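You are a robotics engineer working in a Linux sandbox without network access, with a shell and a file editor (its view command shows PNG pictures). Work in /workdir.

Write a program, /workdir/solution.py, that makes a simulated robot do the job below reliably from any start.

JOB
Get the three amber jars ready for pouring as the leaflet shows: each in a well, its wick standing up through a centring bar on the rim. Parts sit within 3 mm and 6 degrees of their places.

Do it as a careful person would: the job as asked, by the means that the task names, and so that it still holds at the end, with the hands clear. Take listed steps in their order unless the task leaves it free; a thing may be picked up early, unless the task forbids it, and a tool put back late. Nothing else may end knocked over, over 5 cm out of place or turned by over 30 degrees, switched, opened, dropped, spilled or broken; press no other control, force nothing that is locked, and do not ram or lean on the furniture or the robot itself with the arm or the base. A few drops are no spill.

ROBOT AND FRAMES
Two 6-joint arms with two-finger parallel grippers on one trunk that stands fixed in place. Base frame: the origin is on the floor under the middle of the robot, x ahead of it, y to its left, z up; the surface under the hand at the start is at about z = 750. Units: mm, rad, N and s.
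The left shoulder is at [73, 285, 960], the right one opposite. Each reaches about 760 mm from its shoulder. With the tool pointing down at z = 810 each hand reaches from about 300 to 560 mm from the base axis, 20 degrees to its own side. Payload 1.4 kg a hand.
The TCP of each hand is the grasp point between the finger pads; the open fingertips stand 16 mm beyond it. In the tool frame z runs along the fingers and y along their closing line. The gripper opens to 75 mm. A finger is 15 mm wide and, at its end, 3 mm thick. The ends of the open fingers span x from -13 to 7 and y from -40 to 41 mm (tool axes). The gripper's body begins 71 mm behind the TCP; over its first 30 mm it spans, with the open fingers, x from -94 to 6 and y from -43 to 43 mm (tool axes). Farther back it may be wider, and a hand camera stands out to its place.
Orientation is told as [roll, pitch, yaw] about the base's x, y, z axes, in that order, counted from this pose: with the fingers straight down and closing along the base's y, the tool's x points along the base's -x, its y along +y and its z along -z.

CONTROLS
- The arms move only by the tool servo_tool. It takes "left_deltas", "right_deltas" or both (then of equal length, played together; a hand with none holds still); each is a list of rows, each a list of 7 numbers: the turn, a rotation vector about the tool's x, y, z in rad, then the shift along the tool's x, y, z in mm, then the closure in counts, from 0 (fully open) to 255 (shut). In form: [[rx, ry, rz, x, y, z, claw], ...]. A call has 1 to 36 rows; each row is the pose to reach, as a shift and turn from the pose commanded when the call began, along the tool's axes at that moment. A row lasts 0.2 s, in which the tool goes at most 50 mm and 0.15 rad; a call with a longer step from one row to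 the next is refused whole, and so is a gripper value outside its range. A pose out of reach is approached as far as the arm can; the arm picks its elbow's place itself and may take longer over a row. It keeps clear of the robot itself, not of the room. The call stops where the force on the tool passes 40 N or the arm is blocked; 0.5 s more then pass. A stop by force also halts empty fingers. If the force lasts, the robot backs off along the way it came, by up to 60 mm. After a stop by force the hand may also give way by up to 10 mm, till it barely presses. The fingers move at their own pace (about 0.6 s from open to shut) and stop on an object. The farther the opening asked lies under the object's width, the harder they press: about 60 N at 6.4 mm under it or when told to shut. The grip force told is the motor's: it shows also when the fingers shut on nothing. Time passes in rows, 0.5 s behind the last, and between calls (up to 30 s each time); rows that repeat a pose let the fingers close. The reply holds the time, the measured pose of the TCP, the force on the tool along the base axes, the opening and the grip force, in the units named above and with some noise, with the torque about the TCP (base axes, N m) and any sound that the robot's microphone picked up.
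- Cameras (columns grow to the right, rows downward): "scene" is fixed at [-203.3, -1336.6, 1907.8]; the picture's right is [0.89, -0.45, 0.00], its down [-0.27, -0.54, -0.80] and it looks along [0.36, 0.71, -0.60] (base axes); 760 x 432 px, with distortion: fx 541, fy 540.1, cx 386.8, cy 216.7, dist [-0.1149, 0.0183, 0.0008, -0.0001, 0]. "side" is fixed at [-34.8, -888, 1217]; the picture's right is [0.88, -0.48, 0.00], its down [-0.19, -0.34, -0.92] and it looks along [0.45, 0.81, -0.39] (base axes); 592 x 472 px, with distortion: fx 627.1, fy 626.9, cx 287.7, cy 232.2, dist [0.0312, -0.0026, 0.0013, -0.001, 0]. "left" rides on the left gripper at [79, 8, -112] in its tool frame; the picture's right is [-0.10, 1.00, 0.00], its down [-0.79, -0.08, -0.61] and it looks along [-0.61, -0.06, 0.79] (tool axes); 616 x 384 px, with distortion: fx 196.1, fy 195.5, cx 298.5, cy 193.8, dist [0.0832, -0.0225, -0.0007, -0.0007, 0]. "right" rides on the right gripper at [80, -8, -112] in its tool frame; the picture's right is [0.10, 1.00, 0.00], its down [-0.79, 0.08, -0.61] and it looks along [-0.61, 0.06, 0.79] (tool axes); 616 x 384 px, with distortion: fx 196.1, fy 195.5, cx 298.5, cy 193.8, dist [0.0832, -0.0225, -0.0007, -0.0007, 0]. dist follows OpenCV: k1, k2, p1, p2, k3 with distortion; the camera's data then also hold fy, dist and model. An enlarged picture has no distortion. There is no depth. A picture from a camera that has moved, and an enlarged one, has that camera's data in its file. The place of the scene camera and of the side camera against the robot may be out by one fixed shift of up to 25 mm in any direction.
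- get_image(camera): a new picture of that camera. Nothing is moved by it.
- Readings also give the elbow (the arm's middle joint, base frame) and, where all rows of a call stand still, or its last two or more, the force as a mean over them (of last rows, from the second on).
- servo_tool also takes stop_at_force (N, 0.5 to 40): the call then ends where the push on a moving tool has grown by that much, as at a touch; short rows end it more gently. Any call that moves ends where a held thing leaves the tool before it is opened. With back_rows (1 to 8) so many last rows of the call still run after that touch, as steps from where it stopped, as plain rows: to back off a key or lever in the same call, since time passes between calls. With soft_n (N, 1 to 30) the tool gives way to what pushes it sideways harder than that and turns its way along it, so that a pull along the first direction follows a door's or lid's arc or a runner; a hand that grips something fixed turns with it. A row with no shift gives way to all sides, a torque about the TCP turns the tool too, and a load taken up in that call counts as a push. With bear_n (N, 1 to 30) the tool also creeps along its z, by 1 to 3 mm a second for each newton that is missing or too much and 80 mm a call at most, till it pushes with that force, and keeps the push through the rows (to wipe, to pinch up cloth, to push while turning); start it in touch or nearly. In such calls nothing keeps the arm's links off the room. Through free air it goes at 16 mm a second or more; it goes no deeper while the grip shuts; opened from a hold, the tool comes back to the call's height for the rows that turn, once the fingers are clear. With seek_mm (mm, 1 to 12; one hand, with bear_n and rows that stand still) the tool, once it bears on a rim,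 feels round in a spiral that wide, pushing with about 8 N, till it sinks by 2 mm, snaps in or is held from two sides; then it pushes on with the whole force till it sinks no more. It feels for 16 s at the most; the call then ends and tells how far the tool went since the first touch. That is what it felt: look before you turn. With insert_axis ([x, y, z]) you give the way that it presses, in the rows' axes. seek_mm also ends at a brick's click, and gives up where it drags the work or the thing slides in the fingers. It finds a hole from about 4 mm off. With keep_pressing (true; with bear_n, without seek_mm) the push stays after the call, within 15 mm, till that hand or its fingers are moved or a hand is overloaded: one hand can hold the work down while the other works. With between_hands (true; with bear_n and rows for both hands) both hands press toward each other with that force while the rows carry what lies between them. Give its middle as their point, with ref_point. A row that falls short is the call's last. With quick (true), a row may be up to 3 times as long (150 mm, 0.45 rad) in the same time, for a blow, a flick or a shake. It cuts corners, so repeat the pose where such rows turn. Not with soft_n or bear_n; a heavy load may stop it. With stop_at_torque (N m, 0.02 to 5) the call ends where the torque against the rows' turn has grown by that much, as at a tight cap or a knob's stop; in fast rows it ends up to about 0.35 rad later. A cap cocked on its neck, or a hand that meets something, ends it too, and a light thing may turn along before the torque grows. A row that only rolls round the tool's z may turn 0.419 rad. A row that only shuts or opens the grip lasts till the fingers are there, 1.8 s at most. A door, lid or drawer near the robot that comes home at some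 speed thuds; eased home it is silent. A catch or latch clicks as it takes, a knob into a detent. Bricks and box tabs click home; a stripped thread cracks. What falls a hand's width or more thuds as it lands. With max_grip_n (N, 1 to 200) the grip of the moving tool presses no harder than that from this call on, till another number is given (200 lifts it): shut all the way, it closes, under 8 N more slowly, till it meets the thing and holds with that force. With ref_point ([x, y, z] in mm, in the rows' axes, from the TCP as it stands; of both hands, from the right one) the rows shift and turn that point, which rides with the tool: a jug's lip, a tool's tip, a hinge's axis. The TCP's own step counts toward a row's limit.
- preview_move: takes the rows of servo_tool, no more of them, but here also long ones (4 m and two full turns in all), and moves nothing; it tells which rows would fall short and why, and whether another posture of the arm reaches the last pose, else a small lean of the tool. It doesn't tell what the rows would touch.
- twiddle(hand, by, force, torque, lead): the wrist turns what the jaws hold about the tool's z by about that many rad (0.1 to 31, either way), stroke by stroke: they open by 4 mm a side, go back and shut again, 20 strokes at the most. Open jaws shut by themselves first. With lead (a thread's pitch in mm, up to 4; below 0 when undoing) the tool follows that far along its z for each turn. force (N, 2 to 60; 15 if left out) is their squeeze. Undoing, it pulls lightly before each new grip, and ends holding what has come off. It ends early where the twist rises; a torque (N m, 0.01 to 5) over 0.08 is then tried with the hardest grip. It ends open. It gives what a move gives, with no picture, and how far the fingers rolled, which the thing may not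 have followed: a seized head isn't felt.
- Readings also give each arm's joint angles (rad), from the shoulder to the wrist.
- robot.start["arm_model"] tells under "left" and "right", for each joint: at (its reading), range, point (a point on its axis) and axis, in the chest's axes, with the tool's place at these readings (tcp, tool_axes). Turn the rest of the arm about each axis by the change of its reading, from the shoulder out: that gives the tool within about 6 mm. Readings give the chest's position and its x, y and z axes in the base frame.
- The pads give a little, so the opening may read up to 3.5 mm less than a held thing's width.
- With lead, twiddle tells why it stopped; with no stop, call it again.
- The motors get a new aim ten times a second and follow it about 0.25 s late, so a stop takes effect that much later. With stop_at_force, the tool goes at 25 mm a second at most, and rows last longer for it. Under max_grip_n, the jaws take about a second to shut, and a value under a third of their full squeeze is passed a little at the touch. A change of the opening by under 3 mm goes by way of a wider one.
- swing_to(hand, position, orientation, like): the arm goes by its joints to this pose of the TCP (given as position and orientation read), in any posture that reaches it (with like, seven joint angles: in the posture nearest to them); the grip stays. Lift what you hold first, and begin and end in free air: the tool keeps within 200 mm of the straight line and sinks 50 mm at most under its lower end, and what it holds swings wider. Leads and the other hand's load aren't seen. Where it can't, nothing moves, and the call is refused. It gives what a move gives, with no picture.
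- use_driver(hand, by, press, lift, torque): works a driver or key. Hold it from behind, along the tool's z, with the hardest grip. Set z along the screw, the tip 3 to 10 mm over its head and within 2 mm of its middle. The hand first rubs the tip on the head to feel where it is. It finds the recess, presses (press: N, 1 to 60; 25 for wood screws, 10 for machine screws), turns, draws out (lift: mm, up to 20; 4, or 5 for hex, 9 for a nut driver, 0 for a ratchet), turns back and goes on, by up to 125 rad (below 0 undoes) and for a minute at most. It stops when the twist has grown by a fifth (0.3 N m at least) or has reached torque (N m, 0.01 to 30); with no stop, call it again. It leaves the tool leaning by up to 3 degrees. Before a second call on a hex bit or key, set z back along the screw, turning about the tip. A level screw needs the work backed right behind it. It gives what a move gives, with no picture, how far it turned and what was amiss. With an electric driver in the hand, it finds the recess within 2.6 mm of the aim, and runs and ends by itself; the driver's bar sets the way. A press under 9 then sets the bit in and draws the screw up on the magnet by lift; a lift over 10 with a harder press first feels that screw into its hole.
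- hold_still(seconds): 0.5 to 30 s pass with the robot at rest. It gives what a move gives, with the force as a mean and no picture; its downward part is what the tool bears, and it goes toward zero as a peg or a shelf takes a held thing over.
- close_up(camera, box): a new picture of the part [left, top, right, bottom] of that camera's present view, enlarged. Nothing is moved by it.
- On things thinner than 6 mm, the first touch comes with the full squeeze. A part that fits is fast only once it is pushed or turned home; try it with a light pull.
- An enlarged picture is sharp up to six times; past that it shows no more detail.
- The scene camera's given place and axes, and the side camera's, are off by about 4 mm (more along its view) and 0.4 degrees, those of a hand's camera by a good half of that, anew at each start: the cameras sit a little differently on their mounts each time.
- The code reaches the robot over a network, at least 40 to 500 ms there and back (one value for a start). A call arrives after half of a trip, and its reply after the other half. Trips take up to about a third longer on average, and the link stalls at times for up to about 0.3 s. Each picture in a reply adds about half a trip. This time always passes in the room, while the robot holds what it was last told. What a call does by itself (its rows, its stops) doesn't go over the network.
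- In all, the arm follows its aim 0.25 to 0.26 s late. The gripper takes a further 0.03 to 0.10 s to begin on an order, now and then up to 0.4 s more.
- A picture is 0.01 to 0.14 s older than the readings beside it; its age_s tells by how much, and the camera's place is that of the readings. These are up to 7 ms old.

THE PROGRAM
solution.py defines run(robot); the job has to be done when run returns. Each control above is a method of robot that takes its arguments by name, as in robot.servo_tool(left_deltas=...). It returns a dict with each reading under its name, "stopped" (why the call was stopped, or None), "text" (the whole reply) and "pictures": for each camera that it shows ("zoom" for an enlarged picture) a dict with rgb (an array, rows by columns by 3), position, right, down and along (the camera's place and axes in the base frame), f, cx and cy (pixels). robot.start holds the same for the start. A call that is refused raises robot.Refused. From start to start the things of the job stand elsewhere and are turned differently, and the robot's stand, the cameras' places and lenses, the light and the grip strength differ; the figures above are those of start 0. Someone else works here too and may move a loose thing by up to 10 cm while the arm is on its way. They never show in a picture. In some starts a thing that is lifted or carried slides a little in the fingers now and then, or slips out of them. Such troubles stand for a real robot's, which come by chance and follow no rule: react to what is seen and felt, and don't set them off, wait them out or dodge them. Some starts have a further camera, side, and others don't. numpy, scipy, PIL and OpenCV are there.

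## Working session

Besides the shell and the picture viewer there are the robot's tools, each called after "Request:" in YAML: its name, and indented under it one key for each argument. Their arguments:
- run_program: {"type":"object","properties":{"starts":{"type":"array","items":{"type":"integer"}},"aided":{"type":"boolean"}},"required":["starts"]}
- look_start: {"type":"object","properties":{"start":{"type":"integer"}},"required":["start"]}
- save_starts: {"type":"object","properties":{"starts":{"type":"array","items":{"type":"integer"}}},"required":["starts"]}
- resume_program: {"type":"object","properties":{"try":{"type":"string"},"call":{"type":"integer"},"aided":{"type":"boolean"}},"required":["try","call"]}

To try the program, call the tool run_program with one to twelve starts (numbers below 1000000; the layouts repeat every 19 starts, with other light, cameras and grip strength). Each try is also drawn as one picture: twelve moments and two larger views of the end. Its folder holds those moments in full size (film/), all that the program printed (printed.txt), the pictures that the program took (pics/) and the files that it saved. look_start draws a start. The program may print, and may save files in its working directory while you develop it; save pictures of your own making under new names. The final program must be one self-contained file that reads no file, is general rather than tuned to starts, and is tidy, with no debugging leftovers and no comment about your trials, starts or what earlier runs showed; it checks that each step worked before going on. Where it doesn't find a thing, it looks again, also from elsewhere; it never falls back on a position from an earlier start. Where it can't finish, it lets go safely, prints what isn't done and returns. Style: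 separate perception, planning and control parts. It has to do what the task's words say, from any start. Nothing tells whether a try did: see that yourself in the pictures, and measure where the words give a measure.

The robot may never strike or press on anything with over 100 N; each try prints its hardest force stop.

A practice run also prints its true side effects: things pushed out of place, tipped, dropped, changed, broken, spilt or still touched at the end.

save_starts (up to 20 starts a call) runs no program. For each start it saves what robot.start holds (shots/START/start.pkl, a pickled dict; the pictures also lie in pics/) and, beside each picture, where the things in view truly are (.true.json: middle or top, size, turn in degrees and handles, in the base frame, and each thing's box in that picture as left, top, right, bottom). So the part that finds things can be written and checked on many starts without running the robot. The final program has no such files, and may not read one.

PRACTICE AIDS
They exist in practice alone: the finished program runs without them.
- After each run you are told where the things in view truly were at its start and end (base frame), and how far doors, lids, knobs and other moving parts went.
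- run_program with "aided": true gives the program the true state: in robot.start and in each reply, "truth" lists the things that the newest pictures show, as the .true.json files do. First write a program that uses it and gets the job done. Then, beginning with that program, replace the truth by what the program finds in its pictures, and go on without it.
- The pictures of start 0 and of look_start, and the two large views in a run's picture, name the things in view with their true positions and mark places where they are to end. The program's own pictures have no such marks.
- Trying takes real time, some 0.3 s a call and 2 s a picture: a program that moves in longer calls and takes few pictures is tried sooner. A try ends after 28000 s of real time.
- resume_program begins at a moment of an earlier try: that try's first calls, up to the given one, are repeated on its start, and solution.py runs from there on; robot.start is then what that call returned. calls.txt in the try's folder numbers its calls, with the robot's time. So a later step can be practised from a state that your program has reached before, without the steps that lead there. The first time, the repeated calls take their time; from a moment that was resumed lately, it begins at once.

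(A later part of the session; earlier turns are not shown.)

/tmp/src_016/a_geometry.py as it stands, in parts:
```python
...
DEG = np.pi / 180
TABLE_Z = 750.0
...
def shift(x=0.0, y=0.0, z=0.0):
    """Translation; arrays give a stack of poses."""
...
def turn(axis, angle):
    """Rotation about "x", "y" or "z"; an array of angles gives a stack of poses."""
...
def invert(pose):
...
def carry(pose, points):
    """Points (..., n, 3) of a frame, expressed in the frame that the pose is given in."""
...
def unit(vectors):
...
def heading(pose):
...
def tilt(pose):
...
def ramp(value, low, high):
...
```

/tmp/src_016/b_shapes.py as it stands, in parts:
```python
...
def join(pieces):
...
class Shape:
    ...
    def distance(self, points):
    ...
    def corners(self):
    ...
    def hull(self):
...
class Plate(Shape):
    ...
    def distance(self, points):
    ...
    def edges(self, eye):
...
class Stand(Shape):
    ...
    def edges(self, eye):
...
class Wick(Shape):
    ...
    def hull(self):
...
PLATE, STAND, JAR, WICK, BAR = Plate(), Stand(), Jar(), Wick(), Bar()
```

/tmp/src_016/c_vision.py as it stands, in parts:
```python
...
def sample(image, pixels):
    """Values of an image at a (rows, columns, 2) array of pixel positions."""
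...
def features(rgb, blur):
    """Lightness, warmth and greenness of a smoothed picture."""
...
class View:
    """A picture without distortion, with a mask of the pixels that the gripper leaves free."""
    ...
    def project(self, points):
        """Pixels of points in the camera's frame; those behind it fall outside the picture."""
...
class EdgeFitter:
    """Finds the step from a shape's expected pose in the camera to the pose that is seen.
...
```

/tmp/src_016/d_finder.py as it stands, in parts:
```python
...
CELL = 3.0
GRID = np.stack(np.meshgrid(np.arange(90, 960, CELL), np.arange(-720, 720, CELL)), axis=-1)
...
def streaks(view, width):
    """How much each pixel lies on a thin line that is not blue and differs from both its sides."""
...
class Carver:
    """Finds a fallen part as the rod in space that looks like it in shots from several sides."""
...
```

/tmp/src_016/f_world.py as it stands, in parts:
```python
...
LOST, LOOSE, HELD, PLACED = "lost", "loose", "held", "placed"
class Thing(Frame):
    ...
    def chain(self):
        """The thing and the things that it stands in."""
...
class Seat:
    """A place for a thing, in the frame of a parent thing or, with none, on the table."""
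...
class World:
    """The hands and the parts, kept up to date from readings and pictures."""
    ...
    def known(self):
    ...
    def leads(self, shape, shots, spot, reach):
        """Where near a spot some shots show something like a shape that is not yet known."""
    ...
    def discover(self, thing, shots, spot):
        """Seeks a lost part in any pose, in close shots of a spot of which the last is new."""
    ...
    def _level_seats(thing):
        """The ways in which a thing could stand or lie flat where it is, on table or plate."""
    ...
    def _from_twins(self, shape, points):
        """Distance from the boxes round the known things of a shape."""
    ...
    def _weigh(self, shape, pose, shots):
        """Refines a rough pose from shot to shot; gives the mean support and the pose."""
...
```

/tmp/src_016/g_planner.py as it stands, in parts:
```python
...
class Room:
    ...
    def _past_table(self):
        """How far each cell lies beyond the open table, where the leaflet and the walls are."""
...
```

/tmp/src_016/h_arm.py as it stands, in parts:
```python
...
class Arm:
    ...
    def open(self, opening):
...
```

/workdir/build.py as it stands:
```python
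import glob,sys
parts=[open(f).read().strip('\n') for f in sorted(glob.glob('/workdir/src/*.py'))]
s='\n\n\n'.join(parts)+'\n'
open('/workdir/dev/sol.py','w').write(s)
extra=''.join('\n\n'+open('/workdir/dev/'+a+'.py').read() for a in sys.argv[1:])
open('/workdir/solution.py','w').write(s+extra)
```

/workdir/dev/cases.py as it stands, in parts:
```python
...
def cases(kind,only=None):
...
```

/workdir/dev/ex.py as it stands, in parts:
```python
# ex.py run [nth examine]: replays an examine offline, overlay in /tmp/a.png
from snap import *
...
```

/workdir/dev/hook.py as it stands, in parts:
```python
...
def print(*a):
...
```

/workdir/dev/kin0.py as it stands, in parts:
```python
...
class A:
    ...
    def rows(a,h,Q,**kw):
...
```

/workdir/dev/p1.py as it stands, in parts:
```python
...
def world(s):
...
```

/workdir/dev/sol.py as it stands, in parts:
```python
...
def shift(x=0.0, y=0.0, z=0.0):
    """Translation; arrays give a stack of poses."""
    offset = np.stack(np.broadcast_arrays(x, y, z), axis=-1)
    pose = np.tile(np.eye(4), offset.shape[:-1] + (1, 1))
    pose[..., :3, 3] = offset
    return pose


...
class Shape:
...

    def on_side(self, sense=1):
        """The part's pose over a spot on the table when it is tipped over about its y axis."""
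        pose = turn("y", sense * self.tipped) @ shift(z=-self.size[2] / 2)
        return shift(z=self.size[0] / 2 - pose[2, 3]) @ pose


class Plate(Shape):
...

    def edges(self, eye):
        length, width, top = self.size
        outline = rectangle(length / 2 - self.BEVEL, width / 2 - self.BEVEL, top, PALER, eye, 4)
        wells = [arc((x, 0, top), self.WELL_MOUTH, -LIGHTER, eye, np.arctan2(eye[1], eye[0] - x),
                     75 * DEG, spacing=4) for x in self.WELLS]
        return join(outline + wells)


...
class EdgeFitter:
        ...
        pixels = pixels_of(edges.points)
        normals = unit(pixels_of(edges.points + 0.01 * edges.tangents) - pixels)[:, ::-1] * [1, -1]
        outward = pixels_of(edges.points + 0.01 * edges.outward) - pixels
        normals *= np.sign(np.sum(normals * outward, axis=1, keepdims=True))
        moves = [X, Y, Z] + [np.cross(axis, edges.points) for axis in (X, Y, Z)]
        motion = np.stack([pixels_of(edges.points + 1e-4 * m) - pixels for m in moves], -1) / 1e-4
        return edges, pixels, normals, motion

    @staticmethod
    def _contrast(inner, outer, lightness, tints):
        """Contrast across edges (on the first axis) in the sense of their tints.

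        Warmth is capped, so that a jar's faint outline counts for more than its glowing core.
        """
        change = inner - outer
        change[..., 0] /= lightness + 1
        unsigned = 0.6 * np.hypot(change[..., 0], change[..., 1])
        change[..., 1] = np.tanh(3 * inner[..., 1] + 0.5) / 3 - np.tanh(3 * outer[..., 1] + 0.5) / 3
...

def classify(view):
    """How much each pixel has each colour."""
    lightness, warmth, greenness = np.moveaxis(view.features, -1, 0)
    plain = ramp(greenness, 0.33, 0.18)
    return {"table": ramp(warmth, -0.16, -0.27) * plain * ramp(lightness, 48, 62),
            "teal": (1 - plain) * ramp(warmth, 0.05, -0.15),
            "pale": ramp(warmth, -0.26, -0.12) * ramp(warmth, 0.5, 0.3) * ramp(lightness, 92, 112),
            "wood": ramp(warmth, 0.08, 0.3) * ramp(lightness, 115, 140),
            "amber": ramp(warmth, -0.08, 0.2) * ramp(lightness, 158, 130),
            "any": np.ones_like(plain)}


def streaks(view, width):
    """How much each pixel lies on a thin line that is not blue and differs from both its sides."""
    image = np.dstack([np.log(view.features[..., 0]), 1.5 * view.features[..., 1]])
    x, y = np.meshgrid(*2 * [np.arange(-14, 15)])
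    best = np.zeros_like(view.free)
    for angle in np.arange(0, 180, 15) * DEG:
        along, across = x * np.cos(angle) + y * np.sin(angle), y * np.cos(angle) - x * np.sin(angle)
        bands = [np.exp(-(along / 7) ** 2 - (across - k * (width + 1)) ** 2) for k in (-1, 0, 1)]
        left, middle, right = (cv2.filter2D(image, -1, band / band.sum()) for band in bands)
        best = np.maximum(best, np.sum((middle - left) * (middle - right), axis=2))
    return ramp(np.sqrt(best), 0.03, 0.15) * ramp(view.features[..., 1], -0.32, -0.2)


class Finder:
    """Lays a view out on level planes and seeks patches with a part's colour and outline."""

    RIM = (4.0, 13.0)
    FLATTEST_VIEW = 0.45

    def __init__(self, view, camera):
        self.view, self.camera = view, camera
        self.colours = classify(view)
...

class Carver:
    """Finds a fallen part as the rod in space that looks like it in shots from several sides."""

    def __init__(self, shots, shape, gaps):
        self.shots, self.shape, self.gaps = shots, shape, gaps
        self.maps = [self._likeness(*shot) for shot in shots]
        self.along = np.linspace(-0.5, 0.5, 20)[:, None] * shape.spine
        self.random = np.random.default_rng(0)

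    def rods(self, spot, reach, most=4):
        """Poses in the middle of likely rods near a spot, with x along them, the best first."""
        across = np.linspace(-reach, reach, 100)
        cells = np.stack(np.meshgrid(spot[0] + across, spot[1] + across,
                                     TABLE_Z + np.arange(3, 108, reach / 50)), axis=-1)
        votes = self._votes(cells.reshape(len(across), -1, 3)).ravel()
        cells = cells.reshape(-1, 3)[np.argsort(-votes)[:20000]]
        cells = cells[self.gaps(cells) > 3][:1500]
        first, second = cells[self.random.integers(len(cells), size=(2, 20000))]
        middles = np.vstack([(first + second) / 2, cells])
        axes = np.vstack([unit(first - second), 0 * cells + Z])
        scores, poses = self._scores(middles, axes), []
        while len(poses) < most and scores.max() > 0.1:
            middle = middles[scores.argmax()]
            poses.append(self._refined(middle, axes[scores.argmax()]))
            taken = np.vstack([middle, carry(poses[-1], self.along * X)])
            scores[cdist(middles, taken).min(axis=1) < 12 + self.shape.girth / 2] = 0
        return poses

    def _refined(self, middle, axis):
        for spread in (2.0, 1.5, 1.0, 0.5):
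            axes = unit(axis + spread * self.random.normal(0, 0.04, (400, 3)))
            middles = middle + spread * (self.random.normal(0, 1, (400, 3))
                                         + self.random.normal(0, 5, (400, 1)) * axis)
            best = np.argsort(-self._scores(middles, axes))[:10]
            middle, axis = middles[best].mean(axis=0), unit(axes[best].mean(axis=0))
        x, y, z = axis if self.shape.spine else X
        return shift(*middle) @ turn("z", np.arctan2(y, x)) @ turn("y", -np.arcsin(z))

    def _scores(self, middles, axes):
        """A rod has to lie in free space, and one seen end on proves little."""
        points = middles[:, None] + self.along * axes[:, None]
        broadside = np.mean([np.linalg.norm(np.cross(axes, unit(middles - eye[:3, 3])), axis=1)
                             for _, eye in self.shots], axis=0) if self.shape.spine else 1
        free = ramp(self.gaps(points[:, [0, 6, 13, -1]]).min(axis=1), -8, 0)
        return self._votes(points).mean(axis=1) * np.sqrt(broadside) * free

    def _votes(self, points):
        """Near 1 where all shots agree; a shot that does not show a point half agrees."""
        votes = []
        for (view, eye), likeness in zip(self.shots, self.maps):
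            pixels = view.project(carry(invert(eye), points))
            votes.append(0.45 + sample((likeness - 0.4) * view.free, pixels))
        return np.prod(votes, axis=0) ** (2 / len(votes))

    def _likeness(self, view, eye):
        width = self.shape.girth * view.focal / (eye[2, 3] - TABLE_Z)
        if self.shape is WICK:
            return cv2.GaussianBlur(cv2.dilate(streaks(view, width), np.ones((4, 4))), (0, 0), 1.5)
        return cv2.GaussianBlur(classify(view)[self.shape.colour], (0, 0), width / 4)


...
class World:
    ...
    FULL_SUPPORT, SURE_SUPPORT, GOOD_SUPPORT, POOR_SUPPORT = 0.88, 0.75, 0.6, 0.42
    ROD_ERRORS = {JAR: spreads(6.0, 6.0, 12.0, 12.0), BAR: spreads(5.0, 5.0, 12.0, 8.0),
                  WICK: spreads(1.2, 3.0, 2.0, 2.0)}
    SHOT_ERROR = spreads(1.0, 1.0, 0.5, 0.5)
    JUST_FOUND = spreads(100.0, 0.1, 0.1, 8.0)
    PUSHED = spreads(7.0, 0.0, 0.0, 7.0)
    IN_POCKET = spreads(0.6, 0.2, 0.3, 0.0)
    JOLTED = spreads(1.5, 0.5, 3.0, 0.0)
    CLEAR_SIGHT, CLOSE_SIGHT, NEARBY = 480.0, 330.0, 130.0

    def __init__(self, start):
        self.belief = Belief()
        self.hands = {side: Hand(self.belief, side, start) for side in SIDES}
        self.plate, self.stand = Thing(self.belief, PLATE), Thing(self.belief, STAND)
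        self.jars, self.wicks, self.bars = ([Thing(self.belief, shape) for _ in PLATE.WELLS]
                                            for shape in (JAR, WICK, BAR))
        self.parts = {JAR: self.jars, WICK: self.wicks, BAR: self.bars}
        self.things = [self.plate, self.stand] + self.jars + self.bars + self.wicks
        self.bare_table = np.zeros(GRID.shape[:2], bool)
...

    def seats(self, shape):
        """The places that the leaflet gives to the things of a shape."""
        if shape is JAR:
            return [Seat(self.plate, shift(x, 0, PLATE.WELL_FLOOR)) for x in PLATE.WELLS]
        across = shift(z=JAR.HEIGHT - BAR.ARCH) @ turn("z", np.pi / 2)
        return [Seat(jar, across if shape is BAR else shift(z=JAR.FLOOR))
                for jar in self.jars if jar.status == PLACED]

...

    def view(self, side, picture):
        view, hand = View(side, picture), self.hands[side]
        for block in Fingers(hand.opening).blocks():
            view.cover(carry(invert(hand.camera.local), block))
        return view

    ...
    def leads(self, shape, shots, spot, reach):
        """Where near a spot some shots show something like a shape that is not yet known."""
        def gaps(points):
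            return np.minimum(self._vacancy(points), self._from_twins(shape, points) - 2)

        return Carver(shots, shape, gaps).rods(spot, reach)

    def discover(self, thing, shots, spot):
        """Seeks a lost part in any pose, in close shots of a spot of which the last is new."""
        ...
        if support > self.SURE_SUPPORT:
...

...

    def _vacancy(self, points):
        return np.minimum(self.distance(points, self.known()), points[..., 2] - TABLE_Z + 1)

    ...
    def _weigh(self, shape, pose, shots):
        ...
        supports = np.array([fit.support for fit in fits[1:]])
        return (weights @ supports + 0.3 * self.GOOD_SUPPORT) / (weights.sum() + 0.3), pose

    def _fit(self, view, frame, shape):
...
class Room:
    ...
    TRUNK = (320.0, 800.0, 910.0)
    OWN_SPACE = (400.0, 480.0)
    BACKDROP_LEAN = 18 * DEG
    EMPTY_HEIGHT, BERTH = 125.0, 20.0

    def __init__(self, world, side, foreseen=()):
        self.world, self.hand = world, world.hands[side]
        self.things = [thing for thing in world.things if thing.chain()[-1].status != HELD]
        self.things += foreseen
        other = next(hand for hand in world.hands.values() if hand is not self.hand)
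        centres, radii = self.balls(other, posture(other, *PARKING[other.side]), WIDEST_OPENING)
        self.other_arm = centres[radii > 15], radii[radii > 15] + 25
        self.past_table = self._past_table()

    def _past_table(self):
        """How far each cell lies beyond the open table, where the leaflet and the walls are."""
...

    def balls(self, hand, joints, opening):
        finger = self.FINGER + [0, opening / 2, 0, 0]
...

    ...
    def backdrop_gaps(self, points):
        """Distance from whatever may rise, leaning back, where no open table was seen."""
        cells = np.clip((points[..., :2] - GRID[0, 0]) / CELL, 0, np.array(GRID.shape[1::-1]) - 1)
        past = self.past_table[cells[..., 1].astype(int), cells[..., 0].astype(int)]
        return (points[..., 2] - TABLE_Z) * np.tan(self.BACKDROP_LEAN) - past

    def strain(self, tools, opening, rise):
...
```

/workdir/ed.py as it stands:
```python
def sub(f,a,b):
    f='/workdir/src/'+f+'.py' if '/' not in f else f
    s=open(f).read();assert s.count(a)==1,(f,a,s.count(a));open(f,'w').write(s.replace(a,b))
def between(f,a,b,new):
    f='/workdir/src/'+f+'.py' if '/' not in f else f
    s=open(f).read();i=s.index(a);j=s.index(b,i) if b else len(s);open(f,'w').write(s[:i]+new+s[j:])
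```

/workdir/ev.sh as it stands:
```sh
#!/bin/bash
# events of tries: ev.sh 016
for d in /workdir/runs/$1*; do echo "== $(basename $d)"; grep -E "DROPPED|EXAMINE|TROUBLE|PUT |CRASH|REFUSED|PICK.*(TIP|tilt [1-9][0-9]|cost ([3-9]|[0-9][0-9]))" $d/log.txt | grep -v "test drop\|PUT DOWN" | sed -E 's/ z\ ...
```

```bash
cd /workdir && cat > dev/ev.py <<'E'
# ev.py kind [nums]: offline discover on cached cases
from snap import *
import copy
def unpack(c):
    w=World(c['start']);F=w.belief.frames;w.belief.covariance=c['cov'].copy();w.bare_table=c['bare']
    for f,d in zip(F,copy.deepcopy(c['frames'])):
        p=d.pop('parent');vars(f).update(d)
        if isinstance(f,Frame): f.parent=None if p is None else F[p]
    shots=[]
    for d,e in c['shots']:
        v=View.__new__(View);vars(v).update(d);v.rgb,v.inside,v.free=(np.float32(x) for x in(v.rgb,v.inside,v.free));v.features=features(v.rgb,.8);shots.append((v,e))
    return w,shots
def load(kind): return [c for c in pickle.load(open('/tmp/cases.pkl','rb')) if c['kind']==kind]
if __name__=='__main__':
  kind=sys.argv[1];shape=dict(jar=JAR,wick=WICK,bar=BAR)[kind];only=[int(a) for a in sys.argv[2:]];ok=0;N=0
  for num,c in enumerate(load(kind)):
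    if only and num not in only: continue
    w,shots=unpack(c);out=[];t0=time.process_time();hit='MISS' if c['c'] is not None else 'none'
    for t in [x for x in w.parts[shape] if x.status==LOST]:
        sc=[];w._weigh=lambda *a:(sc.append(World._weigh(w,*a)),sc[-1])[1]
        w.discover(t,shots,c['spot'])
        def err(p):
            u=min(c['T'],key=lambda u:np.linalg.norm(carry(p,shape.corners()).mean(0)-u['centre']),default=None)
            return (np.linalg.norm(carry(p,shape.corners()).mean(0)-u['centre']),abs(tilt(p)/DEG-u['tilt']),u) if u else (999,999,None)
        out.append(' '.join('%d%s'%(100*s,'T' if err(p)[0]<7 and err(p)[1]<5 else 't' if err(p)[0]<7 else 'F') for s,p in sorted(sc,key=lambda a:-a[0])[:3] if s>.55))
        if t.status==LOST: break
        e=err(t.pose);out[-1]+=' ->e%.0f/%.0f'%e[:2]
        if e[0]>9: hit='FALSE';break
        if c['c'] is not None and np.linalg.norm(c['c']-e[2]['centre'])<5: hit='ok';break
    ok+=hit in('ok','none');N+=1
    print(num,c['name'][2:3]+'_'+c['name'][9:],len(shots),hit,out,'cpu %.0f'%(time.process_time()-t0),flush=True)
  print(ok,'of',N)
E
cat > /tmp/e.py <<'E'
from ed import *
between('d_finder','def streaks','class Finder','''def streaks(view, width):
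    """For each slant, how much each pixel lies on a thin line that differs from both its sides."""
    image = np.dstack([np.log(view.features[..., 0]), 1.5 * view.features[..., 1]])
    not_blue = ramp(view.features[..., 1], -0.32, -0.2)
    x, y = np.meshgrid(*2 * [np.arange(-18, 19)])
    for angle in SLANTS:
        along, across = x * np.cos(angle) + y * np.sin(angle), y * np.cos(angle) - x * np.sin(angle)
        bands = [np.exp(-(along / 9) ** 2 - (across - k * (width + 1)) ** 2) for k in (-1, 0, 1)]
        left, middle, right = (cv2.filter2D(image, -1, band / band.sum()) for band in bands)
        contrast = np.sqrt(np.maximum(np.sum((middle - left) * (middle - right), axis=2), 0))
        yield ramp(contrast, 0.03, 0.15) * not_blue


''')
sub('d_finder','''axis=-1)


def disc''','''axis=-1)
SLANTS = np.arange(0, 180, 15) * DEG


def disc''')
between('d_finder','class Carver',None,'''class Carver:
    """Finds a fallen part as the rod in space that looks like it in shots from several sides.

    Masks tell which pixels of each shot may speak; gaps, how far points lie in free space.
    """

    LEAST_SCORE = 0.1

    def __init__(self, shots, masks, shape, gaps):
        self.shots, self.shape, self.gaps = shots, shape, gaps
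        self.maps = [np.vstack(0.45 + (self._likeness(*shot) - 0.4) * mask)
                     for shot, mask in zip(shots, masks)]
        self.along = np.linspace(-0.5, 0.5, 20)[:, None] * shape.spine
        self.random = np.random.default_rng(0)

    def rods(self, spot, reach, most=4):
        """Poses in the middle of likely rods near a spot, with x along them, the best first."""
        across = np.linspace(-reach, reach, 100)
        cells = np.stack(np.meshgrid(spot[0] + across, spot[1] + across,
                                     TABLE_Z + np.arange(3, 108, reach / 50)), axis=-1)
        votes = self._votes(cells.reshape(len(across), -1, 3)).ravel()
        cells = cells.reshape(-1, 3)[np.argsort(-votes)[:40000]]
        cells = cells[self.gaps(cells) > 2][:1500]
        if not len(cells):
            return []
        first, second = cells[self.random.integers(len(cells), size=(2, 30000))]
        middles = np.vstack([(first + second) / 2, cells])
        axes = np.vstack([unit(first - second), 0 * cells + Z])
        scores, poses = self._scores(middles, axes), []
        while len(poses) < most and scores.max() > self.LEAST_SCORE:
            middle = middles[scores.argmax()]
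            poses.append(self._refined(middle, axes[scores.argmax()]))
            taken = np.vstack([middle, carry(poses[-1], self.along * X)])
            scores[cdist(middles, taken).min(axis=1) < 12 + self.shape.girth / 2] = 0
        return poses

    def _refined(self, middle, axis):
        for spread in (2.0, 1.5, 1.0, 0.5):
            axes = unit(axis + spread * self.random.normal(0, 0.04, (400, 3)))
            middles = middle + spread * (self.random.normal(0, 1, (400, 3))
                                         + self.random.normal(0, 5, (400, 1)) * axis)
            best = np.argsort(-self._scores(middles, axes))[:10]
            middle, axis = middles[best].mean(axis=0), unit(axes[best].mean(axis=0))
        x, y, z = axis if self.shape.spine else X
        return shift(*middle) @ turn("z", np.arctan2(y, x)) @ turn("y", -np.arcsin(z))

    def _scores(self, middles, axes):
        """A rod has to lie in free space, and one seen end on proves little."""
        points = middles[:, None] + self.along * axes[:, None]
        broadside = np.mean([np.linalg.norm(np.cross(axes, unit(middles - eye[:3, 3])), axis=1)
                             for _, eye in self.shots], axis=0) if self.shape.spine else 1
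        free = ramp(self.gaps(points[:, [0, 6, 13, -1]]).min(axis=1), -8, 0)
        return self._votes(points, self.shape is WICK).mean(axis=1) * np.sqrt(broadside) * free

    def _votes(self, points, slanted=False):
        """Near 1 where all shots agree; a shot that does not show a point half agrees.

        If slanted, only those streaks count that run along each row of points.
        """
        votes = []
        for (view, eye), layers in zip(self.shots, self.maps):
            pixels = view.project(carry(invert(eye), points))
            right, down = (pixels[:, -1] - pixels[:, 0]).T
            layer = slanted * (1 + np.round(np.arctan2(down, right) / SLANTS[1]) % len(SLANTS))
            pixels = np.clip(pixels, 0, np.array(view.free.shape[::-1]) - 1)
            pixels[..., 1] += len(view.free) * layer[:, None]
            votes.append(sample(layers, pixels))
        return np.prod(votes, axis=0) ** (2 / len(votes))

    def _likeness(self, view, eye):
        """A layer of likeness at any slant and, for a wick, one for each slant."""
        width = self.shape.girth * view.focal / (eye[2, 3] - TABLE_Z)
        if self.shape is not WICK:
            return cv2.GaussianBlur(classify(view)[self.shape.colour], (0, 0), width / 4)[None]
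        layers = [cv2.GaussianBlur(cv2.dilate(layer, np.ones((3, 3))), (0, 0), 1.5)
                  for layer in streaks(view, width)]
        return np.array([np.max(layers, axis=0), *layers])
''')
sub('f_world','''        def gaps(points):
            return np.minimum(self._vacancy(points), self._from_twins(shape, points) - 2)

        return Carver(shots, shape, gaps).rods(spot, reach)
''','''        past_table = self.past_table()

        def gaps(points):
            return np.min([self._vacancy(points), self._from_twins(shape, points) - 2,
                           10 - read_off(past_table, points)], axis=0)

        masks = [self._unexplained(*shot) for shot in shots]
        return Carver(shots, masks, shape, gaps).rods(spot, reach)
''')
sub('f_world','''    def view(self, side, picture):''','''    def past_table(self):
        """How far each cell lies beyond the open table, where the leaflet and the walls are."""
        floor = np.dstack([GRID, np.full(GRID.shape[:2], TABLE_Z)])
        free = (self.bare_table | (self.distance(floor, self.resting()) < 25)
                | np.all(np.abs(GRID) < self.OWN_SPACE, axis=-1))
        free = cv2.morphologyEx(free.astype(np.uint8), cv2.MORPH_CLOSE, disc(45))
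        return CELL * (cv2.distanceTransform(1 - free, cv2.DIST_L2, 5)
                       - cv2.distanceTransform(free, cv2.DIST_L2, 5))

    def view(self, side, picture):''')
sub('f_world','''    def seats(self, shape):''','''    def resting(self):
        """The things that are in no hand; lost ones count where they were last."""
        return [thing for thing in self.things if thing.chain()[-1].status != HELD]

    def seats(self, shape):''')
sub('f_world','''480.0, 330.0, 130.0
''','''480.0, 330.0, 130.0
    OWN_SPACE = (400.0, 480.0)
''')
sub('f_world','''    def _vacancy(self, points):''','''    def _unexplained(self, view, eye):
        """The free pixels of a shot, but for those on the edges of known things."""
        mask = view.free.copy()
        for thing in self.known():
            pose = invert(eye) @ thing.pose
            for pixel in view.project(carry(pose, thing.shape.edges(invert(pose)[:3, 3]).points)):
                cv2.circle(mask, pixel.round().astype(int).tolist(), round(view.focal / 90), 0, -1)
        return mask

    def _vacancy(self, points):''')
sub('d_finder','''def classify(view):''','''def read_off(chart, points):
    """The values of a chart of the grid under some points."""
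    cells = np.clip((points[..., :2] - GRID[0, 0]) / CELL, 0, np.array(chart.shape[::-1]) - 1)
    return chart[cells[..., 1].astype(int), cells[..., 0].astype(int)]


def classify(view):''')
between('g_planner','    def _past_table','    def balls','')
sub('g_planner','self.past_table = self._past_table()','self.past_table = world.past_table()')
sub('g_planner','''        self.things = [thing for thing in world.things if thing.chain()[-1].status != HELD]
        self.things += foreseen
''','''        self.things = [*world.resting(), *foreseen]
''')
sub('g_planner','''    OWN_SPACE = (400.0, 480.0)
''','')
sub('g_planner','''        cells = np.clip((points[..., :2] - GRID[0, 0]) / CELL, 0, np.array(GRID.shape[1::-1]) - 1)
        past = self.past_table[cells[..., 1].astype(int), cells[..., 0].astype(int)]
        return (points[..., 2] - TABLE_Z) * np.tan(self.BACKDROP_LEAN) - past
''','''        setback = (points[..., 2] - TABLE_Z) * np.tan(self.BACKDROP_LEAN)
        return setback - read_off(self.past_table, points)
''')
E
cd dev && (python ev.py wick > /tmp/old.txt; tail -40 /tmp/old.txt | cut -c1-110) && cd .. && PYTHONPATH=. python /tmp/e.py && python build.py hook fault && cd dev && python ev.py wick
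```

```text
0 4_0 4 ok ['87T 81T 74t ->e2/0'] cpu 4
1 4_0 3 ok ['90T 83T 78F ->e2/0', '85T 78t 77F ->e4/1'] cpu 6
2 4_0 4 ok ['78T ->e2/0'] cpu 3
3 4_1 4 MISS ['88T 87T 67T ->e4/0', '67T'] cpu 8
4 4_1 4 ok ['88T 76T 67t ->e4/0'] cpu 4
5 4_1 4 ok ['96T 84T ->e5/0'] cpu 4
6 4_2 4 ok ['88T 84T 72T ->e2/0'] cpu 4
7 4_2 4 FALSE ['86T 81T 75t ->e1/0', '85T 78T 65t ->e1/1', '77F 75F ->e20/59'] cpu 12
8 4_2 4 ok ['90T 89T 89T ->e2/0', '89T 89T ->e1/0'] cpu 8
9 4_4 4 ok ['91T 80T ->e4/0', '80T ->e4/0'] cpu 7
10 4_4 4 ok ['90T 87T ->e5/1', '87T ->e5/0'] cpu 8
11 4_4 4 ok ['91T ->e4/1'] cpu 4
12 4_5 3 FALSE ['89T 89F 88t ->e4/0', '87T 82T 78F ->e6/1', '88F 75F 75T ->e19/21'] cpu 9
13 4_5 2 FALSE ['86T 77F 70t ->e3/1', '77F 68F 65F ->e75/20'] cpu 4
14 4_5 4 ok ['90T ->e4/1'] cpu 3
15 4_7 4 ok ['93T 92T 86T ->e3/0', '92T 76t 72F ->e3/0'] cpu 8
16 4_7 4 ok ['96T 86T 85T ->e3/0'] cpu 4
17 4_7 4 ok ['96T 87T ->e3/0', '87T ->e2/1'] cpu 8
18 4_9 4 ok ['94T 91T 88T ->e4/0', '91T 87T 76t ->e4/0', '88T ->e4/0'] cpu 12
19 4_9 3 ok ['95T 91T 89T ->e4/0'] cpu 3
20 4_9 4 ok ['90T 88T 75t ->e4/0', '88T ->e4/0'] cpu 8
21 6_12 3 ok ['95T 67t ->e4/0'] cpu 3
22 6_14 4 MISS ['69T 68F 64t'] cpu 4
23 6_14 4 none [''] cpu 4
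24 6_14 4 none [''] cpu 4
25 6_14 4 none [''] cpu 4
26 6_14 3 FALSE ['76F 70F ->e207/149'] cpu 3
27 6_17 4 ok ['86T 67F 66F ->e4/0'] cpu 4
28 6_17 4 none [''] cpu 4
29 6_17 4 none [''] cpu 4
30 6_17 4 none [''] cpu 4
31 6_2 3 ok ['87T 75t 63F ->e6/8'] cpu 4
32 6_2 3 ok ['84T ->e2/0'] cpu 4
33 6_5 3 ok ['96T 66F 63F ->e1/0'] cpu 4
34 6_8 3 ok ['95T 77t ->e1/0'] cpu 3
29 of 35
0 4_0 4 ok ['87T 75t 69F ->e2/0'] cpu 5
1 4_0 3 ok ['92T 91T 80F ->e2/0', '91T 91T 78t ->e4/1'] cpu 7
2 4_0 4 ok ['78T 71F ->e2/0'] cpu 4
3 4_1 4 MISS ['89T 87T 67T ->e4/1', '67T'] cpu 9
4 4_1 4 ok ['88T 76T 65t ->e4/0'] cpu 5
5 4_1 4 ok ['96T 84T ->e5/0'] cpu 5
6 4_2 4 ok ['88T 86T 83T ->e2/0'] cpu 5
7 4_2 4 FALSE ['87T 85T 80T ->e1/0', '85T 80T 66t ->e1/1', '76F ->e175/10'] cpu 15
8 4_2 4 ok ['90T 90T 89T ->e2/0', '89T 86T ->e1/0'] cpu 10
9 4_4 4 MISS ['91T ->e4/0', ''] cpu 9
10 4_4 4 ok ['90T 87T 62F ->e5/1', '87T 80T 70t ->e5/0'] cpu 10
11 4_4 4 MISS ['86T ->e5/0', ''] cpu 8
12 4_5 3 ok ['87T 85T 77F ->e5/1', '87t 87T 75T ->e3/180', '75T 72F 62F ->e2/0'] cpu 9
13 4_5 2 MISS ['86T 77F 68t ->e3/1', '68F 64F 63F'] cpu 4
14 4_5 4 ok ['91T ->e4/1'] cpu 3
15 4_7 4 ok ['93T 92T 85T ->e3/0', '92T 78F 77F ->e3/0'] cpu 8
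16 4_7 4 ok ['96T 88T 79F ->e3/0'] cpu 4
17 4_7 4 ok ['96T 87T ->e3/0', '87T 87T ->e2/1'] cpu 8
18 4_9 4 ok ['94T 91T 88T ->e4/0', '91T 88T 76t ->e4/0', '87T ->e4/0'] cpu 11
19 4_9 3 ok ['96T 91T 88T ->e4/0'] cpu 3
20 4_9 4 ok ['90T 88T 73t ->e4/0', '88T 59F ->e4/0'] cpu 8
21 6_12 3 ok ['95T 66t ->e4/0'] cpu 3
22 6_14 4 MISS ['67T 66F 57t'] cpu 4
23 6_14 4 none [''] cpu 4
24 6_14 4 none [''] cpu 3
25 6_14 4 none [''] cpu 4
26 6_14 3 none [''] cpu 3
27 6_17 4 ok ['87T 67F ->e4/0'] cpu 4
28 6_17 4 none [''] cpu 3
29 6_17 4 none [''] cpu 3
30 6_17 4 none [''] cpu 3
31 6_2 3 ok ['88T 76t 62F ->e1/1'] cpu 3
32 6_2 3 ok ['84T ->e2/0'] cpu 3
33 6_5 3 ok ['96T 61F 58F ->e1/0'] cpu 3
34 6_8 3 ok ['95T 76t ->e1/0'] cpu 3
29 of 35
```

```bash
cd /workdir/dev && cat > vw.py <<'E'
# vw.py kind num:found ... : rods for cached case after `found` discoveries; crops round the target
from ev import *
kind=sys.argv[1];shape=dict(jar=JAR,wick=WICK,bar=BAR)[kind];C=load(kind);rows=[]
for a in sys.argv[2:]:
    num,k=map(int,a.split(':'));c=C[num];w,shots=unpack(c)
    for t in [x for x in w.parts[shape] if x.status==LOST][:k]: w.discover(t,shots,c['spot'])
    keep=[];r0=Carver.rods;Carver.rods=lambda s,*a:(keep.append(s),r0(s,*a))[1]
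    rods=w.leads(shape,shots,c['spot'],130.);Carver.rods=r0;F=[];f0=EdgeFitter.fit;K=keep[0]
    def fit(s): r=f0(s);F.append(r);return r
    EdgeFitter.fit=fit;best=(0,None);print(num,c['c'],'past',read_off(w.past_table(),c['c']),[u['tilt'] for u in c['T'] if np.linalg.norm(c['c']-u['centre'])<5])
    for q in rods:
        R=[]
        for tb in shape.tumbles:
            F.clear();s,p=w._weigh(shape,q@tb@shift(z=-shape.size[2]/2),shots);R.append((s,' '.join('%d/%d'%(100*f.support,10*f.exposure) if f else '-' for f in F)))
            if s>best[0]: best=s,p
        print('  rod',q[:3,3],q[:3,0],'%.2f'%K._scores(q[None,:3,3],q[None,:3,0])[0],'%.2f %s'%max(R))
    EdgeFitter.fit=f0;ims=[]
    for v,eye in shots:
        im=np.clip(v.rgb,0,255).astype(np.uint8).copy()
        for q,col in zip(rods,[(255,0,0),(0,255,0),(255,255,0),(0,0,255)]):
            for u in v.project(carry(invert(eye)@q,np.outer(np.linspace(-.5,.5,3),X)*shape.spine)): cv2.circle(im,(round(u[0]),round(u[1])),2,col,-1)
        if best[0]:
            P=invert(eye)@best[1]
            for u in v.project(carry(P,shape.edges(invert(P)[:3,3]).points))[::2]: cv2.circle(im,(round(u[0]),round(u[1])),0,(255,0,255),-1)
        u=np.clip(v.project(carry(invert(eye),c['c'][None]))[0]-150,0,[316,84]).astype(int);ims.append(im[u[1]:u[1]+300,u[0]:u[0]+300])
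    rows.append(np.hstack(ims+[0*ims[-1]]*(4-len(ims))))
cv2.imwrite('/tmp/a.png',np.vstack(rows)[...,::-1])
E
python vw.py wick 3:1 9:1 12:1 7:2 22:0
```

```text
3 [521. -86. 815.] past -223.7721 [0]
  rod [523.2 -82.1 818.4] [-0.  0. -1.] 0.51 0.67 67/10 59/8 66/9 83/7 66/10
  rod [672.4 -14.3 793.3] [-0.   1.  -0.1] 0.38 0.00 46/1 100/4 100/4 40/6
  rod [660.6 -16.  802.8] [ 0.2 -1.  -0.1] 0.36 0.00 - 44/4 100/3 30/5
  rod [651.9 -26.7 810.2] [-0.3  0.9  0.2] 0.34 0.00 6/2 48/3
9 [464. -88. 815.] past -177.0 [0]
  rod [ 594.1 -113.9  787.5] [ 0.2 -1.  -0.2] 0.49 0.00 26/6 25/8
  rod [ 609.5 -120.3  773.2] [-0.   1.   0.1] 0.50 0.00 39/7 60/9 100/4 - 24/6
  rod [616.5 -15.4 776.1] [-0.  -1.  -0.1] 0.49 0.00 89/4 29/6 36/8
  rod [ 584.1 -114.1  796.2] [-0.1  1.   0.2] 0.49 0.00 41/6 23/8
12 [ 456. -169.  815.] past -197.3628 [0]
  rod [497.  -93.9 814.1] [0. 0. 1.] 0.48 0.88 100/4 95/4 86/6 100/4
  rod [ 607.5 -267.3  785.1] [ 0.1 -1.  -0.1] 0.38 0.68 100/3 - 81/5 52/3
  rod [ 454.7 -169.7  821.5] [-0. -0.  1.] 0.45 0.75 81/10 67/10 82/10 79/10
  rod [ 593.7 -287.6  796.4] [ 0.5  0.8 -0.4] 0.36 0.00 40/3 - 89/5 48/3
7 [ 430. -179.  793.] past -200.86047 [94]
  rod [ 430.9 -187.3  796.1] [ 0.4 -0.8 -0.4] 0.38 0.00 81/9 30/9 54/9
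  rod [ 579.2 -270.4  790.2] [ 0.1  1.  -0.1] 0.29 0.76 100/3 - 72/6 - 100/3
  rod [ 428.8 -167.3  790.1] [ 0.2 -0.9  0.3] 0.30 0.00 87/5 43/7 87/4 40/5
  rod [ 562.8 -291.4  803.3] [ 0.4  0.9 -0.3] 0.28 0.00 51/3 - 51/4
22 [493.  -7. 815.] past -150.0 [0]
  rod [494.7  -9.1 817.9] [ 0. -0.  1.] 0.49 0.67 84/6 71/9 50/7 - 85/6
  rod [596.9 -49.8 820.7] [ 0.6  0.1 -0.8] 0.26 0.67 83/4 - 53/10 - 95/5
  rod [ 411.  -111.6  851.5] [-0.6  0.8  0.2] 0.24 0.00 - 25/1 - 59/6
  rod [ 599.2 -146.4  786.3] [-0.  1. -0.] 0.28 0.00 - 68/7 - 16/2 -
```

View /tmp/a.png

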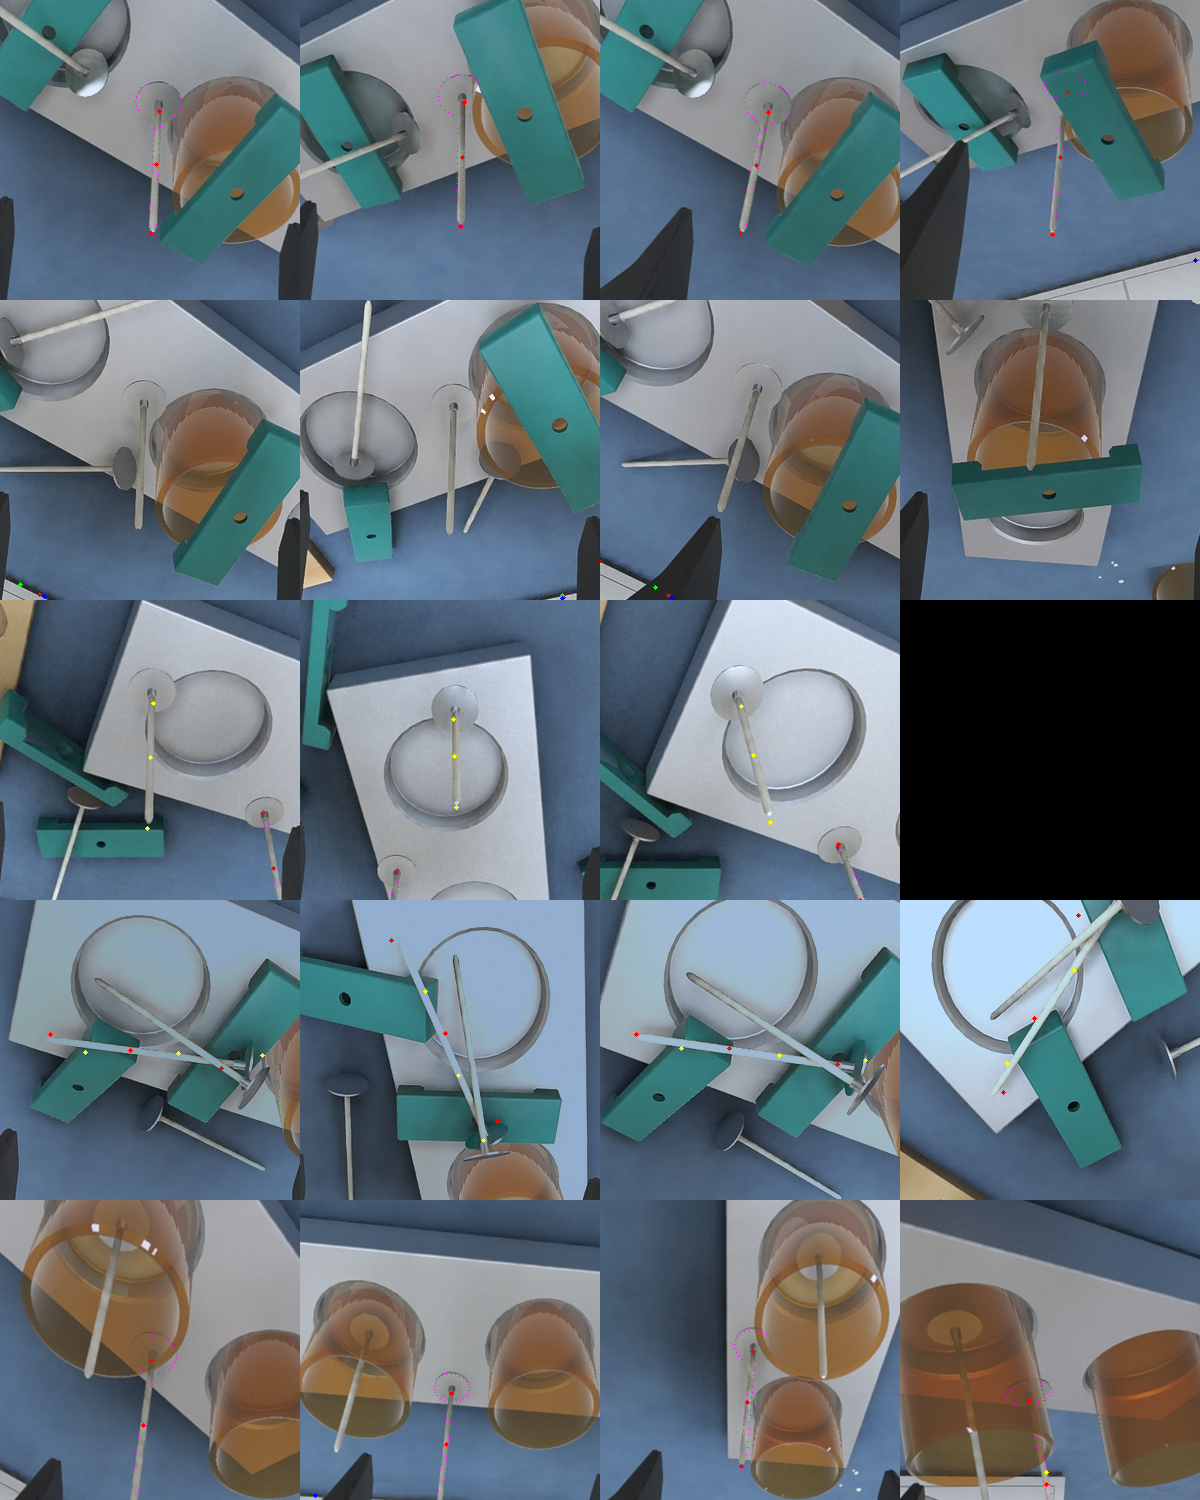

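```bash
cd /workdir && cat > /tmp/e.py <<'E'
from ed import *
sub('d_finder','''        """A rod has to lie in free space, and one seen end on proves little."""''','''        """A rod can neither lie within things nor float, and one seen end on proves little."""''')
sub('d_finder','''        free = ramp(self.gaps(points[:, [0, 6, 13, -1]]).min(axis=1), -8, 0)
        return self._votes(points, self.shape is WICK).mean(axis=1) * np.sqrt(broadside) * free
''','''        gap = self.gaps(points[:, [0, 6, 13, -1]]).min(axis=1)
        rests = ramp(gap, -8, 0) * ramp(gap - self.shape.girth / 2, 16, 10)
        return self._votes(points, self.shape is WICK).mean(axis=1) * np.sqrt(broadside) * rests
''')
between('f_world','        past_table = self.past_table()\n\n        def gaps','    def discover','''        def gaps(points):
            return np.minimum(self._vacancy(points), self._from_twins(shape, points) - 2)

        past_table = self.past_table()
        masks = [self._unexplained(*shot, past_table) for shot in shots]
        return Carver(shots, masks, shape, gaps).rods(spot, reach)

''')
between('f_world','    def _unexplained','        for thing in self.known():\n            pose = invert(eye)','''    def _unexplained(self, view, eye, past_table):
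        """The free pixels of a shot that show neither the backdrop nor edges of known things."""
        pixels = np.dstack(np.indices(view.free.shape)[::-1])
        rays = np.dstack([(pixels - view.centre) / view.focal, 1 + 0 * view.free]) @ eye[:3, :3].T
        floor = eye[:3, 3] + rays * (TABLE_Z - eye[2, 3]) / np.minimum(rays[..., 2:], -0.01)
        mask = view.free * (read_off(past_table, floor) < -CELL)
''')
between('f_world','    @staticmethod\n    def _level_seats','    def _unexplained','''    def _level_seats(self, thing):
        """The ways in which a thing could stand or lie flat where it is, on table or plate."""
        x, y, _ = thing.corners().mean(axis=0)
        upright = turn("z", heading(thing.pose))
        lying = turn("z", heading(thing.pose @ turn("y", -np.pi / 2))) @ thing.shape.on_side()
        others = [other for other in self.known() if other is not thing]
        poses = [shift(x, y, TABLE_Z + z) @ rest
                 for z in (0, PLATE.size[2]) for rest in (upright, lying)]
        return [Seat(None, pose) for pose in poses
                if self.distance(carry(pose, thing.shape.hull()), others).min() > -2]

''')
sub('f_world','''        return (weights @ supports + 0.3 * self.GOOD_SUPPORT) / (weights.sum() + 0.3), pose
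''','''        support = (weights @ supports + 0.3 * self.GOOD_SUPPORT) / (weights.sum() + 0.3)
        return support + shape.credit(tilt(pose)), pose
''')
sub('b_shapes','''    def on_side(self, sense=1):''','''    def credit(self, angle):
        """What is added to the support of a sighting at some tilt."""
        return 0.0

    def on_side(self, sense=1):''')
sub('b_shapes','''    def edges(self, eye):
        side = unit(np.cross(Z, eye))''','''    def credit(self, angle):
        """Flat on the pale plate the tab hardly shows, and no wick stands on its tip."""
        return 0.1 * (angle < 3 * DEG) - 1.0 * (angle > 160 * DEG)

    def edges(self, eye):
        side = unit(np.cross(Z, eye))''')
E
PYTHONPATH=. python /tmp/e.py && python build.py hook fault && cd dev && (python ev.py bar > /tmp/bar.txt & python ev.py wick; wait; grep -v " ok " /tmp/bar.txt)
```

```text
0 4_0 4 ok ['87T 75t 69F ->e2/0'] cpu 3
1 4_0 3 ok ['92T 91T 86T ->e2/0', '91T 90T 78t ->e4/1'] cpu 5
2 4_0 4 ok ['88T ->e2/0'] cpu 3
3 4_1 4 ok ['87T 77T 74F ->e4/0', '77T ->e4/0'] cpu 7
4 4_1 4 ok ['103T 88T 86T ->e4/0', '88T 86T 66t ->e4/0'] cpu 7
5 4_1 4 ok ['106T 84T ->e5/0'] cpu 3
6 4_2 4 ok ['88T 86T 83T ->e2/0'] cpu 4
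7 4_2 4 MISS ['87T 85T 79T ->e1/0', '85T 80T 66t ->e1/1', ''] cpu 11
8 4_2 4 ok ['91T 89T 71t ->e2/0', '90T 89T 59F ->e2/0'] cpu 7
9 4_4 4 ok ['91T 90T 82T ->e4/0', '90T 81T ->e4/0'] cpu 8
10 4_4 4 ok ['91T 90T 87T ->e4/0', '92T 87T 63F ->e5/1', '87T 64F ->e5/0'] cpu 12
11 4_4 4 ok ['91T 86T ->e4/1'] cpu 4
12 4_5 3 FALSE ['99T 82T 76t ->e4/0', '93F 85T 81T ->e11/33'] cpu 6
13 4_5 2 ok ['88T 87T 69t ->e3/0'] cpu 2
14 4_5 4 ok ['103T 90T ->e4/0', '90T ->e4/1'] cpu 7
15 4_7 4 ok ['103T 102T 85T ->e3/0', '102T 78F 77F ->e3/0'] cpu 8
16 4_7 4 ok ['106T 88T 85T ->e3/0'] cpu 4
17 4_7 4 ok ['106T 87T ->e3/0', '87T 63F ->e2/1'] cpu 8
18 4_9 4 ok ['104T 101T 88T ->e4/0', '101T 88T ->e4/0', '87T 87T ->e4/0'] cpu 12
19 4_9 3 ok ['106T 101T 88T ->e4/0'] cpu 3
20 4_9 4 ok ['98T 90T 73t ->e4/0'] cpu 4
21 6_12 3 ok ['105T ->e4/0'] cpu 3
22 6_14 4 ok ['78T ->e3/0'] cpu 5
23 6_14 4 none [''] cpu 4
24 6_14 4 none [''] cpu 4
25 6_14 4 none [''] cpu 4
26 6_14 3 none [''] cpu 3
27 6_17 4 ok ['86T 67F 65F ->e4/0'] cpu 5
28 6_17 4 none [''] cpu 4
29 6_17 4 none ['62F'] cpu 4
30 6_17 4 none [''] cpu 4
31 6_2 3 ok ['88T 76t 62F ->e1/1'] cpu 4
32 6_2 3 ok ['94T ->e2/0'] cpu 4
33 6_5 3 ok ['106T ->e1/0'] cpu 4
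34 6_8 3 ok ['105T ->e1/0'] cpu 4
33 of 35
25 of 25
```

```bash
cd /workdir/dev && python ev.py jar | grep -v " ok "; cd ..; grep -n "TROUBLE" runs/016_start17/log.txt runs/016_start2/log.txt | cut -c1-140; W=150 ./ev.sh 016_start2
```

```text
0 4_0 2 MISS [''] cpu 14
4 4_1 1 MISS [''] cpu 9
5 4_1 4 MISS [''] cpu 17
7 4_2 4 MISS [''] cpu 19
11 4_4 4 MISS [''] cpu 17
14 4_5 2 MISS ['90T 90T 90T ->e2/0', ''] cpu 26
17 4_7 4 MISS [''] cpu 15
20 4_9 4 MISS ['89T 89T 89T ->e3/0', '82T 73t 73t ->e3/2'] cpu 39
21 of 29
runs/016_start17/log.txt:46: 53  129 TROUBLE the right arm stopped: stopped in row 12 (right hand): the held thing left the tool; the comman
runs/016_start17/log.txt:70: 79  200 TROUBLE test drop
runs/016_start17/log.txt:158:177  470 TROUBLE test drop
runs/016_start17/log.txt:282:324  831 TROUBLE test drop
runs/016_start17/log.txt:374:437 1130 TROUBLE something holds the right hand back
runs/016_start2/log.txt:24: 32   65 TROUBLE test drop
runs/016_start2/log.txt:160:171  348 TROUBLE test drop
runs/016_start2/log.txt:210:224  466 TROUBLE test drop
== 016_start2
 32 65 DROPPED jar1 true[486, 19, 779] tilt 0
 34 69 EXAMINE jar1 left (479.7,-6,760) 4
 44 83 EXAMINED loose tilt 0 est(486.7,20.5,779) true[486, 19, 779] tilt 0
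171 348 DROPPED wick0 true[417, -188, 810] tilt 0
173 353 EXAMINE wick0 right (411.4,-211.5,760) 4
183 369 EXAMINED loose tilt 96 est(407.1,-287.6,755.7) true[405, -289, 761] tilt 88
224 466 DROPPED bar1 true[416, -192, 820] tilt 0
226 471 EXAMINE bar1 right (416.9,-189.4,760) 4
236 485 EXAMINED loose tilt 0 est(417.1,-191.3,819.7) true[416, -192, 820] tilt 0
236 485 PICK wick0 right (405.4,-246.8,759.6) tilt 86 cost 8.2 lean 45 open 16 TIP
317 666 EXAMINE wick1 right (412.8,-199.1,760) 4
326 680 EXAMINED loose tilt 0 est(417,-187.9,810.6) true[416, -189, 810] tilt 0
```

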